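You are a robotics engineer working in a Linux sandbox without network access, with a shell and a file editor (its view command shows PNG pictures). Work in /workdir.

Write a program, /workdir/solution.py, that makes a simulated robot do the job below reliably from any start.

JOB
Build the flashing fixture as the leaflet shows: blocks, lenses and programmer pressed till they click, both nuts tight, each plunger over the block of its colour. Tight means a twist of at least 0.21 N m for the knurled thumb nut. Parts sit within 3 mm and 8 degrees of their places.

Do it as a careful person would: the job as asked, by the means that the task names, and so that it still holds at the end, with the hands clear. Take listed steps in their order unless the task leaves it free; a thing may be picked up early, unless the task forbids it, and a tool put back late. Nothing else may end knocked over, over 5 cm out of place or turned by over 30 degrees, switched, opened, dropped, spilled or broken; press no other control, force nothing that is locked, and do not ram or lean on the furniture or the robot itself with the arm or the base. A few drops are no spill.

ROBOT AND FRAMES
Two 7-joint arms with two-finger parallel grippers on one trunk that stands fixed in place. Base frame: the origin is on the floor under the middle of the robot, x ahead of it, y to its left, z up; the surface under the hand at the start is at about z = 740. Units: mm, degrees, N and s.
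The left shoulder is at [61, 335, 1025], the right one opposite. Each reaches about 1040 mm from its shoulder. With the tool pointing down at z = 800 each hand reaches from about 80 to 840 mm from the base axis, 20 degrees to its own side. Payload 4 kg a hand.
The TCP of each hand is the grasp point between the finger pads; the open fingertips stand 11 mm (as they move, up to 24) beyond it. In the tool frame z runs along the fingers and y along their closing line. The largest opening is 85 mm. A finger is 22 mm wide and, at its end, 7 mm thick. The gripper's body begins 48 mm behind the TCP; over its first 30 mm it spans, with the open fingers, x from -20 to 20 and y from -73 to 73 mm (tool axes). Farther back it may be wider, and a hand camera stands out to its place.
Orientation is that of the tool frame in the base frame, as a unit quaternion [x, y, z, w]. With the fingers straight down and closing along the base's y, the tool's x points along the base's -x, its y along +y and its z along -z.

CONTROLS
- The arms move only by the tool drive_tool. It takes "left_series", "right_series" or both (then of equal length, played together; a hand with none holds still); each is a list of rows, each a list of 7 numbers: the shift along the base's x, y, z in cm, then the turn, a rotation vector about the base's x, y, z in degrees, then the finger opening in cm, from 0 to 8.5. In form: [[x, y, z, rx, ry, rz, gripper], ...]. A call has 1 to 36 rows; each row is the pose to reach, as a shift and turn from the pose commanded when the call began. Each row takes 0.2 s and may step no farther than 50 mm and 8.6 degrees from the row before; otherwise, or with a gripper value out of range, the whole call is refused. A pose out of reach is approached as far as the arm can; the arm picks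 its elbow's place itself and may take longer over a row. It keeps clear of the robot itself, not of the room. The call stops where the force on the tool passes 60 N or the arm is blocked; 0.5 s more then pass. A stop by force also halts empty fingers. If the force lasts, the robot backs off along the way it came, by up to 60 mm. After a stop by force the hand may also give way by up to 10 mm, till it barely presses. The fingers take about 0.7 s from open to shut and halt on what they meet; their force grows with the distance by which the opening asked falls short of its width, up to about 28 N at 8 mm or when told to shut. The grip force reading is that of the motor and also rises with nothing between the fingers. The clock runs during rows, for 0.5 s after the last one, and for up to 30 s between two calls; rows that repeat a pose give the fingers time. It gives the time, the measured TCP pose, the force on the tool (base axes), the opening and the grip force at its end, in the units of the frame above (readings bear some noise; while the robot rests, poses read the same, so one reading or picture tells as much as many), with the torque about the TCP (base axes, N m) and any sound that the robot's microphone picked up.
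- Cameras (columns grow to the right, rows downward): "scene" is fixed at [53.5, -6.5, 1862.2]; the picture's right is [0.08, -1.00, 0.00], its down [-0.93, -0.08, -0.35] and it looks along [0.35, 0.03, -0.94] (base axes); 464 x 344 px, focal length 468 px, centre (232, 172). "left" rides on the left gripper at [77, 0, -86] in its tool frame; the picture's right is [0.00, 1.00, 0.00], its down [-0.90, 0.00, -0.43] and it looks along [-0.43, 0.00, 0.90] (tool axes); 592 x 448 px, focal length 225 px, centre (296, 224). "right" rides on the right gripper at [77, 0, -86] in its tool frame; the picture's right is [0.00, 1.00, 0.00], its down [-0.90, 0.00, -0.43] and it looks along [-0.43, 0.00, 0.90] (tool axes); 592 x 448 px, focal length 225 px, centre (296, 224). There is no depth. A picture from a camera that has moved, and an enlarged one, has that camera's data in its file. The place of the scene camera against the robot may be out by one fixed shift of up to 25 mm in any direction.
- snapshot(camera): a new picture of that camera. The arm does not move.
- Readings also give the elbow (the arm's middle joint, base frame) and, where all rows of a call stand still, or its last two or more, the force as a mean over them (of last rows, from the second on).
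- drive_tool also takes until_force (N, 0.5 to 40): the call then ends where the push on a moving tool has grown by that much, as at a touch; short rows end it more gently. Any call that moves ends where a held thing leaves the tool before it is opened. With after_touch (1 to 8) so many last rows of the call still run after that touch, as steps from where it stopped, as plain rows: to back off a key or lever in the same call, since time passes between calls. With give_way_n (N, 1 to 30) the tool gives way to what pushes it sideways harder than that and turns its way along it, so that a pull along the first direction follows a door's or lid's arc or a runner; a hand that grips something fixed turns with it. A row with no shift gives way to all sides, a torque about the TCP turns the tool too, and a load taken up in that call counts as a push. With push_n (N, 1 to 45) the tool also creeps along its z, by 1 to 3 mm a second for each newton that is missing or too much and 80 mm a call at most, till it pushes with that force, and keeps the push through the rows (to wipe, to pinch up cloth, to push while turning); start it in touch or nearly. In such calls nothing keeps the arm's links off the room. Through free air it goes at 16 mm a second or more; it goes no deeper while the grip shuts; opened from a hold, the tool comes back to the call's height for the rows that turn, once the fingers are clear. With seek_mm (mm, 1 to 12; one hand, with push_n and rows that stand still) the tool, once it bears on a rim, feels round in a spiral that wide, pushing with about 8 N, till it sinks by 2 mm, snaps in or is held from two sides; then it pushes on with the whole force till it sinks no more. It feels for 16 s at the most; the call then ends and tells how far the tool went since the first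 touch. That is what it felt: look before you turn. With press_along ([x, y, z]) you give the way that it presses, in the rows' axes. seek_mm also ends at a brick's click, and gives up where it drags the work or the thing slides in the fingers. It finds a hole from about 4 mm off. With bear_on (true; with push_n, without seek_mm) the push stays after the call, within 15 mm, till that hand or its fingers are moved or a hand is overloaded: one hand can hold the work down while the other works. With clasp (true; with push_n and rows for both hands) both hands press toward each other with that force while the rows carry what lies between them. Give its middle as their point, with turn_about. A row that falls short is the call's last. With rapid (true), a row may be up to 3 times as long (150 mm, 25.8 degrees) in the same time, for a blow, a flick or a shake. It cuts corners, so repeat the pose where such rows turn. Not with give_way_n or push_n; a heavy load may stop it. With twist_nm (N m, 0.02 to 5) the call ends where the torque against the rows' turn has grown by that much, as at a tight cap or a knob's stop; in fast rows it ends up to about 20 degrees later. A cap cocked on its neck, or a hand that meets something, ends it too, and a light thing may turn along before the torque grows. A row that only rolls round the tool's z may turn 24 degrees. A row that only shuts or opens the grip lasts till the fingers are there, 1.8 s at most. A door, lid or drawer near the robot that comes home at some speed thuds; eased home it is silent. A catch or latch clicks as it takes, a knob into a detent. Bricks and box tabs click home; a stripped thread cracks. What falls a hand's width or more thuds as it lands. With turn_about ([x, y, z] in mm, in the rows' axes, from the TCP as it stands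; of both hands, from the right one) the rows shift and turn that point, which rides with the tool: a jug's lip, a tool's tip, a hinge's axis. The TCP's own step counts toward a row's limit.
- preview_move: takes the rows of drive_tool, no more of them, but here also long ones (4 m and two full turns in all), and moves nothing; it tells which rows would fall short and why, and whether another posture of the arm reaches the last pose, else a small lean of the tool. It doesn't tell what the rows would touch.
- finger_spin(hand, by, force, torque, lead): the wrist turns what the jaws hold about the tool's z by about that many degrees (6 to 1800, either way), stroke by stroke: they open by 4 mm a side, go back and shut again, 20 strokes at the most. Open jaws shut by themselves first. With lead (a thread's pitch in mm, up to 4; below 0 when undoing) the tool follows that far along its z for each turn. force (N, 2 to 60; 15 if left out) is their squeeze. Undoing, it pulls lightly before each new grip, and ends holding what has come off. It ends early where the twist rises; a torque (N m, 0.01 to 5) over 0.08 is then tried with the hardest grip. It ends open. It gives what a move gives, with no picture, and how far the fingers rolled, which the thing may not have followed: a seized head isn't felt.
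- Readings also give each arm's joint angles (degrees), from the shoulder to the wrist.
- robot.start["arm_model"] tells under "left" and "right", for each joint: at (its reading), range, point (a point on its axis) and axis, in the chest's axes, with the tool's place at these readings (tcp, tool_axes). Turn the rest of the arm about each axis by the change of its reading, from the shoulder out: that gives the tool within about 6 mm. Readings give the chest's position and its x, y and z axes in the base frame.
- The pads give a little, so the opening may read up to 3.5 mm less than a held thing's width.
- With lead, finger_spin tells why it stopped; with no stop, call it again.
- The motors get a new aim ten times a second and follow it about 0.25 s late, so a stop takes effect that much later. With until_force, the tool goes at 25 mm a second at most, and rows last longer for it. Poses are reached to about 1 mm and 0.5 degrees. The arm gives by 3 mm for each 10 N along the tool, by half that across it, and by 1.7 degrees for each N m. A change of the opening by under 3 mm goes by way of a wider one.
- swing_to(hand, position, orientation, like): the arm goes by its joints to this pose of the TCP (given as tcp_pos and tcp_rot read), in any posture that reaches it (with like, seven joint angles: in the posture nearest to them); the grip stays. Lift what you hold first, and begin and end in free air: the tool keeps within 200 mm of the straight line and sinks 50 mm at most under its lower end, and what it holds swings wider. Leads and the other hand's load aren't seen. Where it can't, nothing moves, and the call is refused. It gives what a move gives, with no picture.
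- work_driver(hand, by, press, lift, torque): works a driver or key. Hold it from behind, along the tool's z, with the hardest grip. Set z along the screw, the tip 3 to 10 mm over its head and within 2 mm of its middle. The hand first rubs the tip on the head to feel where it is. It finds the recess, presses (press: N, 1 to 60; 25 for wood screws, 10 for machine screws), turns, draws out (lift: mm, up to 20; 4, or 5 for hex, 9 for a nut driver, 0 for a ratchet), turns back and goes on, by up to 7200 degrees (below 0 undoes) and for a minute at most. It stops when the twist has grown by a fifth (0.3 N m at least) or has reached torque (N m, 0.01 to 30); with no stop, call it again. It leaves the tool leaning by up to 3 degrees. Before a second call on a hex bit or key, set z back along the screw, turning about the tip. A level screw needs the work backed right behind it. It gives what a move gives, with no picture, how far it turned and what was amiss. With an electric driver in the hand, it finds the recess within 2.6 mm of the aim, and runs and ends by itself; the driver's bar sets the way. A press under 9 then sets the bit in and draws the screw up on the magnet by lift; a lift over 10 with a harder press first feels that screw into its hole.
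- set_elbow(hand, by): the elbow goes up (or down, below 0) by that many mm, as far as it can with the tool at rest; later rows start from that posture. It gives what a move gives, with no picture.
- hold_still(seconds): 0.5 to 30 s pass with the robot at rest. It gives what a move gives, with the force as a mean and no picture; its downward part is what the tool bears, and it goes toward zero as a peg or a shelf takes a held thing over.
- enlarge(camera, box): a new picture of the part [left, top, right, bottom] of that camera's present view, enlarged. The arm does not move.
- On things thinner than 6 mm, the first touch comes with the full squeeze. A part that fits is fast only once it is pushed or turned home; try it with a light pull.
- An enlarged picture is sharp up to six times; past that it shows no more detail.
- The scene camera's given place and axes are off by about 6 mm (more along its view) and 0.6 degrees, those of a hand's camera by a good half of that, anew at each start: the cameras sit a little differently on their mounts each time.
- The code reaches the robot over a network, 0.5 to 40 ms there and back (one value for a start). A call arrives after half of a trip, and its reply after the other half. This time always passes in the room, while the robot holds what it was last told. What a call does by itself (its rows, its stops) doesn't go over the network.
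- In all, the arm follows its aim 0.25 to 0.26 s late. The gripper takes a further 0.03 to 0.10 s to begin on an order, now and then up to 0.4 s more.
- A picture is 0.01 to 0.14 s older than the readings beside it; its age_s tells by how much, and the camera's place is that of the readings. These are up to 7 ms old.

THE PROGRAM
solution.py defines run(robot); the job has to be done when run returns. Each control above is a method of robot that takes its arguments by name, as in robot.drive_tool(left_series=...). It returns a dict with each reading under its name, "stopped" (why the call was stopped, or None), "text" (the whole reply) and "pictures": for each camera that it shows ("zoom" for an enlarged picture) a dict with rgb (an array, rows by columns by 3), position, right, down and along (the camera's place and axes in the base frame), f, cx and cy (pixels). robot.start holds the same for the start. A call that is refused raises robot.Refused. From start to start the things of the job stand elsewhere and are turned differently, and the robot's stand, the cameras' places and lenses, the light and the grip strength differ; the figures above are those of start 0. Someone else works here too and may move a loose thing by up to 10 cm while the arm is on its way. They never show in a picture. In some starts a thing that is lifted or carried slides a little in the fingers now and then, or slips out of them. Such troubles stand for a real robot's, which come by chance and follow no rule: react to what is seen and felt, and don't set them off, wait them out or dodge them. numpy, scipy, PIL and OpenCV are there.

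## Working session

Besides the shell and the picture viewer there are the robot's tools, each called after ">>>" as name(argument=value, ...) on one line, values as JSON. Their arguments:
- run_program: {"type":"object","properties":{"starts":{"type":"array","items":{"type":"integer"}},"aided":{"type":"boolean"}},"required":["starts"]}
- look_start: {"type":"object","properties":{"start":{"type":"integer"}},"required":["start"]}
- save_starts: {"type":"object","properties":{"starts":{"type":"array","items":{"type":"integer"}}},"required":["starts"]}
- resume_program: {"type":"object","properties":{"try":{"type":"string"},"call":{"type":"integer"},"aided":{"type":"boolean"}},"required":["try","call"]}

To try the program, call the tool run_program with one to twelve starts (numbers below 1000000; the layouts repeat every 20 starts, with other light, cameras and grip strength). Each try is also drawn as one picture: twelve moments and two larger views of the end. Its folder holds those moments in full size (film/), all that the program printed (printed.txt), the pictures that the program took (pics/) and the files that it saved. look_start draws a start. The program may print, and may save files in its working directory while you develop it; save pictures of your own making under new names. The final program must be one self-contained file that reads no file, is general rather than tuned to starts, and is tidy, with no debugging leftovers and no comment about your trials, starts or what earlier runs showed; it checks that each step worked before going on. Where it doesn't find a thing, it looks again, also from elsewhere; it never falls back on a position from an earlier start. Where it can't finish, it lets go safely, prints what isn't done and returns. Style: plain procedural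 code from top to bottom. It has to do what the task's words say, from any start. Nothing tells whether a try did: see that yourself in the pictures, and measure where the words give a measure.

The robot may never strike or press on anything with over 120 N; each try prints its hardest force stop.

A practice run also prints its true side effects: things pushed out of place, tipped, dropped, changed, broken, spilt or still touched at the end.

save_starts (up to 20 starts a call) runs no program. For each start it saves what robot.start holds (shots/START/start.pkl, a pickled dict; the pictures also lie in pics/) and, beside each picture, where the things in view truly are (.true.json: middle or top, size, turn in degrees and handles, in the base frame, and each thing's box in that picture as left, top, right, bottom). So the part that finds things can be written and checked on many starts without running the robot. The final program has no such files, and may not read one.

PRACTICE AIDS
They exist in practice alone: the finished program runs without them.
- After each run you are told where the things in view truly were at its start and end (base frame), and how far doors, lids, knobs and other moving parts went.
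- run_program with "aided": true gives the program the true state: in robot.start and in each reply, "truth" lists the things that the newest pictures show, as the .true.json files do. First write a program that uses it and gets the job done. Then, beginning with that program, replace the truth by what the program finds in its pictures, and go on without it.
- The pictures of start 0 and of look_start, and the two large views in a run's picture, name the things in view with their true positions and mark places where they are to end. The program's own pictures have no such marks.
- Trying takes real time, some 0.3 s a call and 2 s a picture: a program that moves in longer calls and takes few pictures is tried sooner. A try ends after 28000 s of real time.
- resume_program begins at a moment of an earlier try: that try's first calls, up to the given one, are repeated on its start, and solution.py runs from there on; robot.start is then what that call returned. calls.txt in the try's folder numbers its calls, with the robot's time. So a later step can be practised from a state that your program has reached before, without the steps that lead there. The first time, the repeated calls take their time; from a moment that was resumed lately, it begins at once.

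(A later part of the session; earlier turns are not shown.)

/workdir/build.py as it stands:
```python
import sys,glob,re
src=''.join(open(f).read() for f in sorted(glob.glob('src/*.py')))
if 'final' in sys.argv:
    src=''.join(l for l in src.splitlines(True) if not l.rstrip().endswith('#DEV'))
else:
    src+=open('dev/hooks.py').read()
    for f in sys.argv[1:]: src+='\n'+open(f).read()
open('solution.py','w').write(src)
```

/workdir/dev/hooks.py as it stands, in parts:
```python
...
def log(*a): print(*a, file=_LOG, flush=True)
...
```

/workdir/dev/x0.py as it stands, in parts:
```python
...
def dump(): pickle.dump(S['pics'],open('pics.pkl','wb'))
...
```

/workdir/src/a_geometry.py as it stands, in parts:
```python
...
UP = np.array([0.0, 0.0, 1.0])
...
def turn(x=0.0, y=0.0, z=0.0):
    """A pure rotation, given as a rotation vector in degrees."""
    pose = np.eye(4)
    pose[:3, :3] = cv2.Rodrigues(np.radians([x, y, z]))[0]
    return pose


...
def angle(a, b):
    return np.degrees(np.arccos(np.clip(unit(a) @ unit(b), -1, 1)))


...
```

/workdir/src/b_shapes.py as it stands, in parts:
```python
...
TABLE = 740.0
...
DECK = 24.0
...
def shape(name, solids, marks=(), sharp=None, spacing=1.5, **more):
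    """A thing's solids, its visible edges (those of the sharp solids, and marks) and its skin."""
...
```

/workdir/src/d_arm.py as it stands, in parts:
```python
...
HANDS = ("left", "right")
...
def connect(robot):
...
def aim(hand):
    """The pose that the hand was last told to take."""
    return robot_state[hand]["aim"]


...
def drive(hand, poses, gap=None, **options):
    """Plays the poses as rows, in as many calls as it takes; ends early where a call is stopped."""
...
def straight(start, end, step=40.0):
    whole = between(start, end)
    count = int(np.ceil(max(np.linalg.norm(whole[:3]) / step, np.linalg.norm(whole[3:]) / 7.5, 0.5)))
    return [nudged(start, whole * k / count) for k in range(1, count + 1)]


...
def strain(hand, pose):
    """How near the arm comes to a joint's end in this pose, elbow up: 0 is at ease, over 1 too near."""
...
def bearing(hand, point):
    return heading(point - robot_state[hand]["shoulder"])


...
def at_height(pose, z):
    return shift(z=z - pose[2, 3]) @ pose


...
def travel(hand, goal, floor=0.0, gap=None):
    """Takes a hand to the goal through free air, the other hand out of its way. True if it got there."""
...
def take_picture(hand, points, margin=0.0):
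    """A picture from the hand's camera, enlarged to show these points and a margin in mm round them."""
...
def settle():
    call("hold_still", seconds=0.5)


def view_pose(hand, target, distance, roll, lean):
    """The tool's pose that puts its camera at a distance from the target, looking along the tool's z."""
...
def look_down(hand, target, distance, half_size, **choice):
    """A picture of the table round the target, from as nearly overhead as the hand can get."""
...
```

```bash
cd /workdir && cat src/d_arm.py dev/hooks.py dev/t_survey.py
```

```text
# ---------------------------------------------------------------- the arms

HANDS = ("left", "right")
DOWN = turn(y=180)
MOUNT = shift(76.5, 0, -85.8) @ turn(y=-25.5) @ turn(z=90)
UPPER_ARM, FOREARM, WRIST = 421.0, 314.5, 309.5

robot_state = {}
things = {}


def call(control, **arguments):
    reply = getattr(robot_state["robot"], control)(**arguments)
    if "left_tcp_pos" in reply:
        robot_state["reading"] = reply
    return reply


def reading(hand, name):
    return np.array(robot_state["reading"][f"{hand}_{name}"], float)


def measured(hand):
    pose = shift(*reading(hand, "tcp_pos"))
    pose[:3, :3] = Rotation.from_quat(reading(hand, "tcp_rot")).as_matrix()
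    return pose


def connect(robot):
    robot_state.update(robot=robot, reading=robot.start)
    things.clear()
    for hand in HANDS:
        shoulder = np.add(robot.start["chest position"], robot.start["arm_model"][hand]["point"][0])
        shoulder[2] = robot.start["chest position"][2] + robot.start["arm_model"][hand]["point"][1][2]
        robot_state[hand] = dict(aim=measured(hand), samples=1, gap=85.0, mount=MOUNT, calibrated=False,
                                 shoulder=shoulder, held=None, grip=None)


def aim(hand):
    """The pose that the hand was last told to take."""
    return robot_state[hand]["aim"]


def forget_aim(hand):
    robot_state[hand].update(aim=measured(hand), samples=1)


def rows_for(hand, poses, gap):
    steps = [between(aim(hand), pose) for pose in poses]
    return {f"{hand}_series": [[*map(float, step[:3] / 10), *map(float, step[3:]), float(gap) / 10] for step in steps]}


def drive(hand, poses, gap=None, **options):
    """Plays the poses as rows, in as many calls as it takes; ends early where a call is stopped."""
    arm = robot_state[hand]
    arm["gap"] = arm["gap"] if gap is None else float(np.clip(gap, 0, 85))
    poses = list(poses)
    while True:
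        count = 1
        while count < min(36, len(poses)) and np.linalg.norm(between(arm["aim"], poses[count])[3:]) < 165:
            count += 1
        reply = call("drive_tool", **rows_for(hand, poses[:count], arm["gap"]), **options)
        error = between(poses[count - 1], measured(hand))
        if reply["stopped"] or "push_n" in options or np.abs(error).max() > 5:
            forget_aim(hand)
            return reply
        if np.linalg.norm(reading(hand, "force")) > 3:
            arm["aim"] = poses[count - 1]
        else:
            arm["samples"] = min(arm["samples"] + 1, 6)
            arm["aim"] = nudged(poses[count - 1], error / arm["samples"])
        poses = poses[count:]
        if not poses:
            return reply


def straight(start, end, step=40.0):
    whole = between(start, end)
    count = int(np.ceil(max(np.linalg.norm(whole[:3]) / step, np.linalg.norm(whole[3:]) / 7.5, 0.5)))
    return [nudged(start, whole * k / count) for k in range(1, count + 1)]


def move(hand, goal, step=40.0, gap=None, **options):
    return drive(hand, straight(aim(hand), goal, step), gap, **options)


def set_gap(hand, gap):
    return drive(hand, [aim(hand)] * 2, gap)


def arrived(hand, goal):
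    return np.abs(between(goal, measured(hand))).max() < 4


def strain(hand, pose):
    """How near the arm comes to a joint's end in this pose, elbow up: 0 is at ease, over 1 too near."""
    x_axis, y_axis, z_axis = pose[:3, :3].T
    span = pose[:3, 3] - WRIST * z_axis - robot_state[hand]["shoulder"]
    length = np.linalg.norm(span)
    if not 255 < length < 733 or span[0] < 60:
        return 9.0
    elbow_axis = unit([-span[1], span[0], 0])
    along = (UPPER_ARM ** 2 - FOREARM ** 2 + length ** 2) / (2 * length)
    elbow = (along * span + np.sqrt(UPPER_ARM ** 2 - along ** 2) * np.cross(span, elbow_axis)) / length
    forearm = (span - elbow) / FOREARM
    wrist_axis = np.cross(forearm, z_axis)
    wrist_axis = unit(wrist_axis * np.sign(wrist_axis @ elbow_axis + 1e-9) + 0.03 * elbow_axis)
    roll = np.degrees(np.arctan2(wrist_axis @ x_axis, -wrist_axis @ y_axis))
    return max(0.0, (length - 620) / 108, (340 - length) / 75, (angle(forearm, z_axis) - 85) / 28,
               (abs(roll) - 100) / 62, (angle(wrist_axis, elbow_axis) - 45) / 33)


def bearing(hand, point):
    return heading(point - robot_state[hand]["shoulder"])


def lean_of(pose):
    """The rotation vector that takes a tool pointing down to this one's slant."""
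    return unit(np.cross(-UP, pose[:3, 2])) * angle(-UP, pose[:3, 2])


def tool_pose(hand, point, roll=0.0, lean=(0.0, 0.0, 0.0)):
    """The tool at a point; with no roll, its camera is on the side away from the shoulder."""
    slant = turn(*lean)
    wrist = point + WRIST * slant[:3, 2]
    return shift(*point) @ slant @ turn(z=bearing(hand, wrist) + roll + 180) @ DOWN


def roll_of(hand, pose):
    unrolled = tool_pose(hand, pose[:3, 3], 0, lean_of(pose))
    return -heading(unrolled[:3, :3].T @ pose[:3, 0])


def glide(hand, start, end):
    """Poses along a straight line, turning the way that keeps the wrist off its stop."""
    ends = [np.array([*pose[:3, 3], roll_of(hand, pose), *lean_of(pose)]) for pose in (start, end)]
    count = len(straight(start, end))
    while True:
        blends = np.linspace(ends[0], ends[1], count + 1)
        poses = [tool_pose(hand, b[:3], b[3], b[4:]) for b in blends]
        sharpest = max(np.linalg.norm(between(a, b)[3:]) for a, b in zip(poses, poses[1:]))
        if sharpest < 8:
            return poses[1:]
        count = max(count + 1, int(count * min(sharpest / 7.5, 3)))


def at_height(pose, z):
    return shift(z=z - pose[2, 3]) @ pose


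def cloud(ignore=()):
    """Points on everything that is known to stand on the table."""
    clouds = [apply(thing["pose"], thing["shape"]["skin"]) for name, thing in things.items()
              if name not in ignore and thing["pose"] is not None]
    return np.vstack(clouds + [np.zeros((0, 3))])


def clearance(solids, pose, points, enough=30.0):
    """The room between solids at a pose and the points or the table, as far as it matters."""
    solids = np.array(solids)
    slant = pose[2, :3]
    sideways = np.where(solids[:, 6], solids[:, 3] * np.hypot(*slant[:2]), solids[:, 3:5] @ np.abs(slant[:2]))
    room = min(enough, (pose[2, 3] + solids[:, :3] @ slant - sideways - solids[:, 5] * abs(slant[2])).min() - TABLE)
    local = apply(inverse(pose), points)
    low, high = solids[:, :3] - solids[:, 3:6] - enough, solids[:, :3] + solids[:, 3:6] + enough
    local = local[((local > low.min(0)) & (local < high.max(0))).all(1)]
    for solid, a, b in zip(solids, low, high):
        near = local[((local > a) & (local < b)).all(1)]
        if len(near):
            room = min(room, distance_to([solid], near).min())
    return room


def hand_room(hand, pose, points, gap=None, enough=30.0):
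    """The room round a hand and what it holds."""
    arm = robot_state[hand]
    gap = reading(hand, "finger_gap") if gap is None else gap
    room = clearance(finger_solids(float(gap)) + WRIST_SOLIDS, pose, points, enough)
    if arm["held"]:
        room = min(room, clearance(things[arm["held"]]["shape"]["solids"], pose @ arm["grip"], points, enough))
    return room


def reachable(hand, poses):
    """Asks the robot whether the hand can pass through the poses."""
    poses = poses[::-1][::max(1, -(-len(poses) // 36))][::-1]
    try:
        return "short" not in call("preview_move", **rows_for(hand, poses, robot_state[hand]["gap"]))["text"]
    except robot_state["robot"].Refused:
        return True


def route(hand, goal, floor=0.0):
    """The lowest free way to the goal: up, across and down. None if there is none."""
    start = aim(hand)
    points = cloud([robot_state[hand]["held"]])
    lowest = max(start[2, 3], goal[2, 3], floor)
    allowed = max(1.0, strain(hand, start), strain(hand, goal)) + 0.12
    needed = min(20.0, hand_room(hand, start, points) - 1, hand_room(hand, goal, points) - 1)
    heights = [lowest] + [z for z in TABLE + np.array([100, 140, 185, 230, 290, 350]) if z > lowest + 15]
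    ways = [[at_height(start, z), at_height(goal, z)] for z in heights]
    for z in heights:
        middle = (start[:3, 3] + goal[:3, 3]) / 2
        for x in (400, 300):
            hub = tool_pose(hand, np.array([x, middle[1], z]), (roll_of(hand, start) + roll_of(hand, goal)) / 3)
            ways.append([at_height(start, z), hub, at_height(goal, z)])
            ways.append([at_height(start, max(z - 80, start[2, 3])), hub, at_height(goal, max(z - 80, goal[2, 3]))])
    for corners in ways:
        poses, last = [], start
        for corner in corners + [goal]:
            if np.abs(between(last, corner)).max() > 0.01:
                poses += poses[-1:] + glide(hand, last, corner)
                last = corner
        if all(strain(hand, p) < allowed for p in poses) and all(hand_room(hand, p, points) > needed for p in poses):
            return poses or [goal]
    return None


def raise_elbow(hand):
    """Brings the elbow back up where it has swung aside."""
    shoulder = robot_state[hand]["shoulder"]
    span = unit(aim(hand)[:3, 3] - WRIST * aim(hand)[:3, 2] - shoulder)
    elbow = reading(hand, "elbow") - shoulder
    if angle(elbow - span * (elbow @ span), UP - span * span[2]) > 30:
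        call("set_elbow", hand=hand, by=200)
        forget_aim(hand)


def park_pose(hand):
    shoulder = robot_state[hand]["shoulder"]
    return tool_pose(hand, shoulder + (230, 330 * np.sign(shoulder[1]), 30))


def travel(hand, goal, floor=0.0, gap=None):
    """Takes a hand to the goal through free air, the other hand out of its way. True if it got there."""
    other = HANDS[hand == "left"]
    if apart(aim(other), park_pose(other)) > 30:
        drive(other, route(other, park_pose(other)) or straight(aim(other), aim(other)))
    for _ in range(3):
        poses = route(hand, goal, floor)
        if poses is None:
            return False
        if drive(hand, poses, gap)["stopped"]:
            return False
        if arrived(hand, goal):
            raise_elbow(hand)
            return True
        call("set_elbow", hand=hand, by=200)
        forget_aim(hand)
    return False


# ---------------------------------------------------------------- taking pictures

def bare_picture(hand, tool):
    return dict(hand=hand, tool=tool, eye=tool @ robot_state[hand]["mount"], f=224.7, centre=np.array([295.5, 223.5]))


def take_picture(hand, points, margin=0.0):
    """A picture from the hand's camera, enlarged to show these points and a margin in mm round them."""
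    tool = measured(hand)
    view = bare_picture(hand, tool)
    full = np.array(robot_state["robot"].start["pictures"][hand]["rgb"].shape[1::-1], float)
    view.update(f=robot_state["robot"].start["pictures"][hand]["f"], centre=full / 2)
    pixels = np.clip(project(view, np.atleast_2d(points)), 0, full)
    pad = margin * scale_at(view, np.atleast_2d(points).mean(0))
    size = full * np.clip(((np.ptp(pixels, axis=0) + 2 * pad) / full).max(), 1 / 6, 0.99)
    corner = np.clip((pixels.min(0) + pixels.max(0) - size) / 2, 0, full - size)
    zoom = call("enlarge", camera=hand, box=[*map(float, corner), *map(float, corner + size)])["pictures"]["zoom"]
    axes = Rotation.from_matrix(np.array([zoom["right"], zoom["down"], zoom["along"]]).T).as_matrix()
    tool[:3, :3] = axes @ MOUNT[:3, :3].T
    picture = dict(hand=hand, tool=tool, f=zoom["f"], centre=np.array([zoom["cx"], zoom["cy"]]) - 0.5,
                   rgb=np.ascontiguousarray(zoom["rgb"], np.uint8), gap=float(reading(hand, "finger_gap")))
    return develop(picture)


def develop(picture):
    """Adds what the fitting needs: the camera's pose, a smoothed image, its grain and the fingers' place."""
    image = cv2.GaussianBlur(picture["rgb"].astype(np.float32), (0, 0), 0.9)
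    picture.update(eye=picture["tool"] @ robot_state[picture["hand"]]["mount"], image=image,
                   grain=2 * float(np.median(np.linalg.norm(image[:, 2:] - image[:, :-2], axis=2))),
                   screens=[("hand", finger_solids(picture["gap"]), picture["tool"])])
    return picture


def settle():
    call("hold_still", seconds=0.5)


def view_pose(hand, target, distance, roll, lean):
    """The tool's pose that puts its camera at a distance from the target, looking along the tool's z."""
    pose = tool_pose(hand, target, roll, lean)
    for _ in range(3):
        point = target - pose[:3, :3] @ (MOUNT[:3, 3] + (0, 0, distance))
        pose = tool_pose(hand, point, roll, lean)
    return pose


def viewpoints(hand, target, distance, rolls=range(-120, 121, 30), near=None):
    """Poses for a look down at the target, each with its cost, cheapest first."""
    outward = turn(z=bearing(hand, target))[:3, 1]
    near = aim(hand) if near is None else near
    views = []
    for slant in (0, 10, 20, 30, 42, -12, -25):
        for roll in rolls:
            pose = view_pose(hand, target, distance, roll, -slant * outward)
            effort = strain(hand, pose)
            if effort < 0.9:
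                views.append((abs(slant) / 10 + effort + abs(roll - roll_of(hand, near)) / 150, pose))
    return sorted(views, key=lambda view: view[0])


def look_down(hand, target, distance, half_size, **choice):
    """A picture of the table round the target, from as nearly overhead as the hand can get."""
    points = cloud([robot_state[hand]["held"]])
    free = (pose for _, pose in viewpoints(hand, target, distance, **choice) if hand_room(hand, pose, points) > 22)
    for _, pose in zip(range(3), free):
        if travel(hand, pose):
            settle()
            corners = np.array([(i, j, 0) for i in (-1, 1) for j in (-1, 1)]) * (0.72 * half_size, half_size, 0)
            return take_picture(hand, target + corners @ pose[:3, :3].T)
    return None


import pickle as _pickle, time as _time
np.set_printoptions(precision=2, suppress=True, linewidth=200)
_LOG = open('log.txt', 'w'); _T0 = _time.time(); _N = [0, 0]
def log(*a): print(*a, file=_LOG, flush=True)
_call = call
def call(control, **kw):
    t = _time.time()
    try: r = _call(control, **kw)
    except Exception as e:
        log('  !', control, repr(e)[:300]); raise
    _N[0] += 1
    h = kw.get('hand') or kw.get('camera') or ('left' if 'left_series' in kw else 'right')
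    if control in ('enlarge', 'snapshot', 'hold_still'): return r
    extra = [f'{k}: {v}' for k, v in r.items() if not k.startswith(('left_', 'right_', 'left j', 'right j', 'chest')) and k not in ('clock', 'stopped', 'text', 'pictures', 'truth', 'arm_model')]
    opts = {k: (len(v) if k.endswith('series') else v) for k, v in kw.items() if k != 'hand'}
    if h + '_tcp_pos' in r:
        log(f"  #{_N[0]} {r['clock']} [{_time.time()-_T0:.0f}] {control[:5]} {opts} {r[h+'_tcp_pos']} F{r[h+'_force']} g{r[h+'_finger_gap']}/{r[h+'_grip_force']} j{[round(a) for a in r[h+'_joint angles']]}", *[e[:260] for e in extra])
    else: log(f'  #{_N[0]}', control, opts, r['text'][:300].replace('\n', ' | '))
    return r
_take = take_picture
def take_picture(hand, *a, **k):
    p = _take(hand, *a, **k); _N[1] += 1; p['id'] = _N[1]
    q = {k: p[k] for k in ('hand', 'tool', 'f', 'centre', 'rgb', 'gap', 'id')}
    q['mount'] = robot_state[hand]['mount']; q['call'] = _N[0]
    q['things'] = {n: {k: v for k, v in t.items() if k != 'shape'} | {'kind': t['shape']['name']} for n, t in things.items()}
    q['held'] = robot_state[hand]['held']; q['grip'] = robot_state[hand]['grip']
    with open('pics.pkl', 'ab') as f: _pickle.dump(q, f)
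    log(f'  pic {_N[1]} (call {_N[0]})')
    return p
def run(robot):
    connect(robot)
    _pickle.dump(robot.start['truth'],open('truth.pkl','wb'))
    b=[t for t in robot.start['truth'] if 'base' in t['name']][0]
    for hand in HANDS:
        drive(hand,straight(aim(hand),at_height(aim(hand),1090)))
    log(call('preview_move',**rows_for('left',[shift(10,0,0)@aim('left')],85)))
    log(call('preview_move',**rows_for('left',[shift(10,0,0)@aim('left'),shift(600,0,0)@aim('left')],85)))
    for hand,s in (('left',1),('right',-1)):
        for x,y in ((360,450),(360,150),(620,150),(620,450),(860,450),(860,150)):
            p=look_down(hand,np.array([x,s*y,TABLE]),440,250,rolls=[-bearing(hand,np.array([x,s*y,0]))+k for k in (0,)])
            log('view',x,y,p is not None)
        B=np.array([*b['centre'][:2],TABLE+DECK])
        out=turn(z=bearing(hand,B))
        for roll,lean in ((0,(0,0,0)),(-100,(0,-25,0)),(100,(0,-25,0)),(60,(25,-10,0)),(-60,(-25,-10,0)),(0,(0,-35,0))):
            pose=view_pose(hand,B,270,roll,out[:3,:3]@lean)
            log('cal',roll,lean,strain(hand,pose))
            if strain(hand,pose)<1 and travel(hand,pose):
                settle(); take_picture(hand,B,100)
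```

```bash
cd /workdir && cat > dev/lib.py <<'EOF'
import glob, pickle, sys, time, json, os
exec(''.join(open(f).read() for f in sorted(glob.glob('/workdir/src/*.py'))))
np.set_printoptions(precision=2, suppress=True, linewidth=200)
def load_pics(d):
    out=[]
    with open(os.path.join(d,'pics.pkl'),'rb') as f:
        while True:
            try: out.append(pickle.load(f))
            except EOFError: return out
def mont(ims,cols,out,size=None):
    ims=[np.clip(i,0,255).astype(np.uint8) for i in ims]
    ims=[cv2.cvtColor(i,cv2.COLOR_GRAY2RGB) if i.ndim==2 else i for i in ims]
    if size: ims=[cv2.resize(i,size,interpolation=cv2.INTER_AREA) for i in ims]
    h=max(i.shape[0] for i in ims); w=max(i.shape[1] for i in ims)
    rows=-(-len(ims)//cols); M=np.zeros((rows*h,cols*w,3),np.uint8)
    for k,i in enumerate(ims): M[k//cols*h:k//cols*h+i.shape[0],k%cols*w:k%cols*w+i.shape[1]]=i
    cv2.imwrite(out,M[...,::-1])
EOF
python3 - <<'EOF'
exec(open('/workdir/dev/lib.py').read())
P=load_pics('runs/009_start7')
for p in P: print(p['id'],p['hand'],p['rgb'].shape,round(p['f']),p['centre'],p['tool'][:3,3],round(angle(p['tool'][:3,2],-UP)))
mont([p['rgb'] for p in P[:6]+P[12:18]],4,'a.png',(444,336))
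EOF
cat runs/009_start7/log.txt | cut -c1-220 | head -60
```

```text
1 left (448, 592, 3) 377 [297.  374.9] [ 285.3  441.9 1093.5] 0
2 left (448, 592, 3) 377 [299.9 375.2] [ 284.   156.4 1092.5] 0
3 left (448, 592, 3) 381 [296.4 378.9] [ 544.9  152.2 1095.5] 0
4 left (448, 592, 3) 377 [296.2 374.9] [ 542.1  448.3 1091.4] 0
5 left (448, 592, 3) 377 [297.1 375.6] [ 725.5  439.4 1073.6] 10
6 left (448, 592, 3) 379 [297.4 377.7] [ 671.9  176.5 1048.6] 20
7 left (448, 592, 3) 544 [298.3 482.7] [569.3 108.9 947.3] 0
8 left (448, 592, 3) 551 [298.3 485.3] [596.1 181.5 932.5] 25
9 left (448, 592, 3) 547 [294.5 485.7] [536.9  40.9 931.5] 25
10 left (448, 592, 3) 547 [290.1 484. ] [509.6  14.3 900.4] 27
11 left (448, 592, 3) 546 [298.2 485.2] [598.7 220.2 900.3] 27
12 left (448, 592, 3) 547 [291.6 485.2] [485.2 148.2 871.2] 35
13 right (448, 592, 3) 377 [296.3 375.4] [ 286.1 -443.  1092.6] 0
14 right (448, 592, 3) 380 [295.4 378. ] [ 283.4 -157.5 1093.9] 0
15 right (448, 592, 3) 375 [294.6 373.4] [ 544.6 -154.1 1093. ] 0
16 right (448, 592, 3) 378 [290.8 376.4] [ 545.4 -447.8 1093.9] 0
17 right (448, 592, 3) 379 [296.3 377.3] [ 723.9 -441.  1075.6] 10
18 right (448, 592, 3) 377 [299.7 374.9] [ 668.7 -180.6 1045.6] 20
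19 right (448, 592, 3) 548 [294.6 486.5] [576.7  36.3 949.8] 0
20 right (448, 592, 3) 546 [296.2 485.1] [533.3  98.4 931.9] 25
21 right (448, 592, 3) 546 [293.4 483.9] [620.6 -27.3 931.3] 25
22 right (448, 592, 3) 547 [297.6 485.7] [634.7 -68.2 898.9] 27
23 right (448, 592, 3) 547 [296.8 487.7] [498.  123.8 899.4] 27
24 right (448, 592, 3) 547 [291.5 483.7] [501.5 -14.8 872.2] 35
  #1 1.2 [1] drive {'left_series': 3} [472.3, 268.6, 1091.8] F[0.5, 0.6, -0.4] g85.3/0.0 j[-23, 20, -45, 80, 14, 86, 158]
  #2 2.1 [2] drive {'right_series': 2} [525.4, -129.1, 1091.3] F[0.0, -0.2, -1.4] g85.1/0.1 j[3, 32, -40, 62, 20, 92, 143]
  #3 preview_move {'left_series': 1} every row is in reach
{'stopped': None, 'text': 'every row is in reach', 'every row is in reach': '', 'truth': [{'name': 'blue fixture base', 'centre': [640.0, 80.0, 798.0], 'size': [280.0, 116.0, 116.0], 'yaw': -90.0, 'tilt': 0, 'foot_top_z'
  #4 preview_move {'left_series': 2} left hand would fall short: row 2 (row 2: joint 6 at its end (1 is at the shoulder); short by 386.0 mm and 0.0 degrees; no clear posture reaches the last pose from here)
{'stopped': None, 'text': 'left hand would fall short: row 2 (row 2: joint 6 at its end (1 is at the shoulder); short by 386.0 mm and 0.0 degrees; no clear posture reaches the last pose from here)', 'left hand would fall
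  #5 7.3 [7] drive {'right_series': 23} [362.9, -498.9, 1091.0] F[0.2, 1.0, 0.3] g85.1/0.0 j[-32, 5, -3, 93, 0, 82, 47]
  #6 10.2 [10] drive {'right_series': 12} [290.3, -662.9, 1054.6] F[-0.3, -0.9, 0.1] g85.1/0.2 j[-44, 13, 15, 90, -4, 77, 4]
  #7 16.0 [14] drive {'left_series': 26} [306.2, 422.3, 1092.7] F[-0.6, -0.1, -0.4] g85.3/0.0 j[-42, -7, -18, 104, -2, 82, 42]
  #8 17.1 [16] drive {'left_series': 3} [285.3, 442.0, 1093.5] F[0.5, -0.6, -0.1] g85.3/0.0 j[-49, -8, -18, 105, -3, 83, 26]
  pic 1 (call 10)
view 360 450 True
  #11 20.8 [19] drive {'left_series': 10} [283.9, 156.1, 1092.6] F[0.8, -1.4, 0.0] g85.3/0.0 j[-39, -8, -66, 100, -7, 83, -20]
  pic 2 (call 13)
view 360 150 True
  #14 24.4 [24] drive {'left_series': 9} [545.0, 151.7, 1094.9] F[-0.4, -0.7, 1.1] g85.3/0.0 j[-5, 38, -57, 58, 31, 98, -38]
  #15 26.0 [25] set_e {'by': 200} [544.9, 152.3, 1095.8] F[0.8, 0.3, 0.8] g85.3/0.0 j[5, 32, -30, 58, 16, 94, -28] left hand out of reach, approached as far as the arm can: row 1
  pic 3 (call 17)
view 620 150 True
  #18 29.6 [29] drive {'left_series': 10} [542.1, 448.7, 1091.2] F[0.2, 0.4, -1.2] g85.3/0.1 j[-28, 28, -25, 64, 11, 90, 4]
  pic 4 (call 20)
view 620 450 True
  #21 32.9 [32] drive {'left_series': 7} [725.5, 439.5, 1073.8] F[0.8, 0.1, -0.4] g85.3/0.0 j[-14, 50, -22, 27, 18, 94, 3]
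  pic 5 (call 23)
view 860 450 True
  #24 36.5 [36] drive {'left_series': 9} [671.9, 176.4, 1048.6] F[-0.7, -0.1, -0.4] g85.3/0.0 j[1, 33, -25, 67, 18, 63, -24]
  pic 6 (call 26)
view 860 150 True
cal 0 (0, 0, 0) 0.0
  #27 39.7 [39] drive {'left_series': 8} [569.4, 108.8, 946.8] F[0.3, -0.1, 0.7] g85.3/0.1 j[8, 41, -29, 70, 20, 74, -14]
  pic 7 (call 29)
cal -100 (0, -25, 0) 0.10999763204005483
  #30 44.3 [43] drive {'left_series': 15} [596.5, 181.2, 932.2] F[-0.1, -0.6, -0.1] g85.3/0.1 j[-20, 35, -51, 101, 45, 36, 61]
  pic 8 (call 32)
cal 100 (0, -25, 0) 0.10999763204005505
  #33 50.3 [48] drive {'left_series': 22} [541.5, 53.5, 932.1] F[0.4, -0.8, 0.2] g85.3/0.1 j[32, 25, 1, 103, 7, 27, -89]
  #34 51.6 [49] drive {'left_series': 4} [536.9, 40.9, 931.5] F[0.2, 0.3, 1.2] g85.3/0.0 j[37, 25, 6, 103, 3, 28, -102]
  pic 9 (call 36)
cal 60 (25, -10, 0) 0.0
  #37 55.5 [53] drive {'left_series': 11} [509.7, 14.0, 900.4] F[-1.1, -0.3, -0.1] g85.3/0.1 j[51, 41, 2, 81, 29, 63, -74]
  pic 10 (call 39)
cal -60 (-25, -10, 0) 0.0
  #40 59.7 [57] drive {'left_series': 13} [599.4, 221.1, 900.3] F[0.0, -0.5, 0.6] g85.3/0.1 j[-30, 53, -53, 79, 15, 60, 42]
  #41 61.9 [59] set_e {'by': 200} [598.6, 219.7, 900.4] F[0.1, 0.8, 0.4] g85.3/0.1 j[-10, 42, -12, 80, -22, 61, 69] left hand out of reach, approached as far as the arm can: row 1
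  pic 11 (call 43)
cal 0 (0, -35, 0) 0.4986380795128154
  #44 65.3 [62] drive {'left_series': 9} [485.1, 147.7, 872.0] F[-0.8, 0.8, 0.5] g85.3/0.0 j[6, 24, -21, 134, -36, -15, 38]
  pic 12 (call 46)
  #47 72.4 [68] drive {'left_series': 20} [292.4, 661.4, 1055.3] F[-0.3, 0.2, -0.7] g85.3/0.1 j[75, -24, 111, 90, 22, 81, -21]
  #48 74.9 [70] drive {'right_series': 10} [286.1, -442.7, 1092.5] F[-0.3, 0.6, -0.9] g85.1/0.1 j[-27, -8, -1, 105, 0, 83, 22]
  pic 13 (call 50)
view 360 450 True
  #51 79.3 [73] drive {'right_series': 10} [283.4, -157.5, 1094.0] F[0.1, -0.2, 0.6] g85.1/0.1 j[-10, -4, -43, 101, -3, 82, -26]
  pic 14 (call 53)
view 360 150 True
  #54 83.5 [77] drive {'right_series': 9} [542.4, -152.1, 1098.4] F[-0.6, -0.3, -0.2] g85.1/0.0 j[2, 33, -39, 58, 20, 95, -32]
  #55 85.4 [78] set_e {'by': 200} [542.3, -152.1, 1098.4] F[0.0, 0.1, -0.5] g85.1/0.2 j[18, 28, -5, 59, 2, 92, -20] right hand out of reach, approached as far as the arm can: row 1
  #56 86.5 [79] drive {'right_series': 3} [544.8, -154.2, 1092.8] F[-0.3, 0.2, -0.8] g85.1/0.0 j[17, 29, -5, 60, 2, 92, -19]
  pic 15 (call 58)
view 620 150 True
```

View /workdir/a.png

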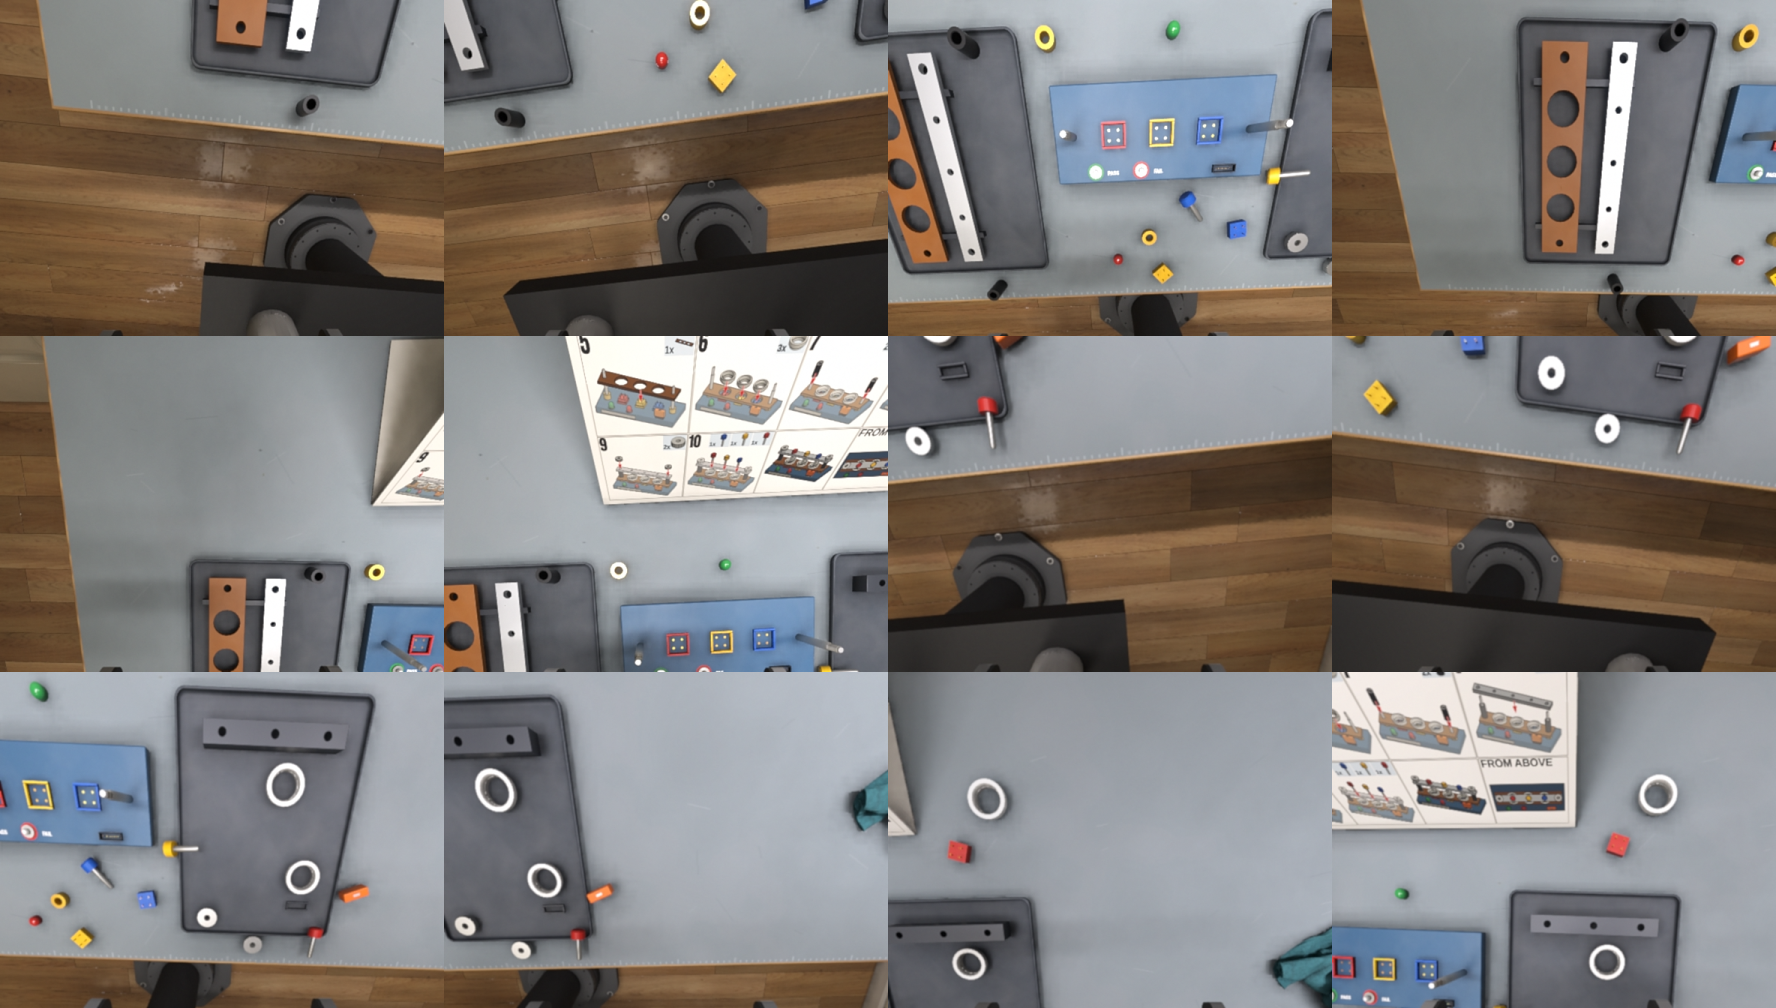

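```bash
cd /workdir && cat > dev/t_survey.py <<'EOF'
def run(robot):
    connect(robot)
    _pickle.dump(robot.start['truth'],open('truth.pkl','wb'))
    _pickle.dump(robot.start,open('start.pkl','wb'))
    b=[t for t in robot.start['truth'] if 'base' in t['name']][0]
    for hand in HANDS:
        drive(hand,straight(aim(hand),at_height(aim(hand),1090)))
    for hand,s in (('left',1),('right',-1)):
        for x,y in ((360,450),(360,150),(620,150),(620,450),(860,450),(860,150)):
            p=look_down(hand,np.array([x,s*y,TABLE]),440,250,rolls=[-bearing(hand,np.array([x,s*y,0]))+k for k in (0,)])
            log('view',x,y,p is not None)
        B=np.array([*b['centre'][:2],TABLE+DECK])
        out=turn(z=bearing(hand,B))
        for roll,lean in ((-60,(-25,-10,0)),(0,(0,0,0)),(60,(25,-10,0)),(0,(0,-30,0))):
            pose=view_pose(hand,B,270,roll,out[:3,:3]@lean)
            log('cal',roll,lean,strain(hand,pose))
            if strain(hand,pose)<1 and travel(hand,pose):
                settle(); take_picture(hand,B,100)
EOF
python3 build.py dev/t_survey.py
```

```text
(no output)
```

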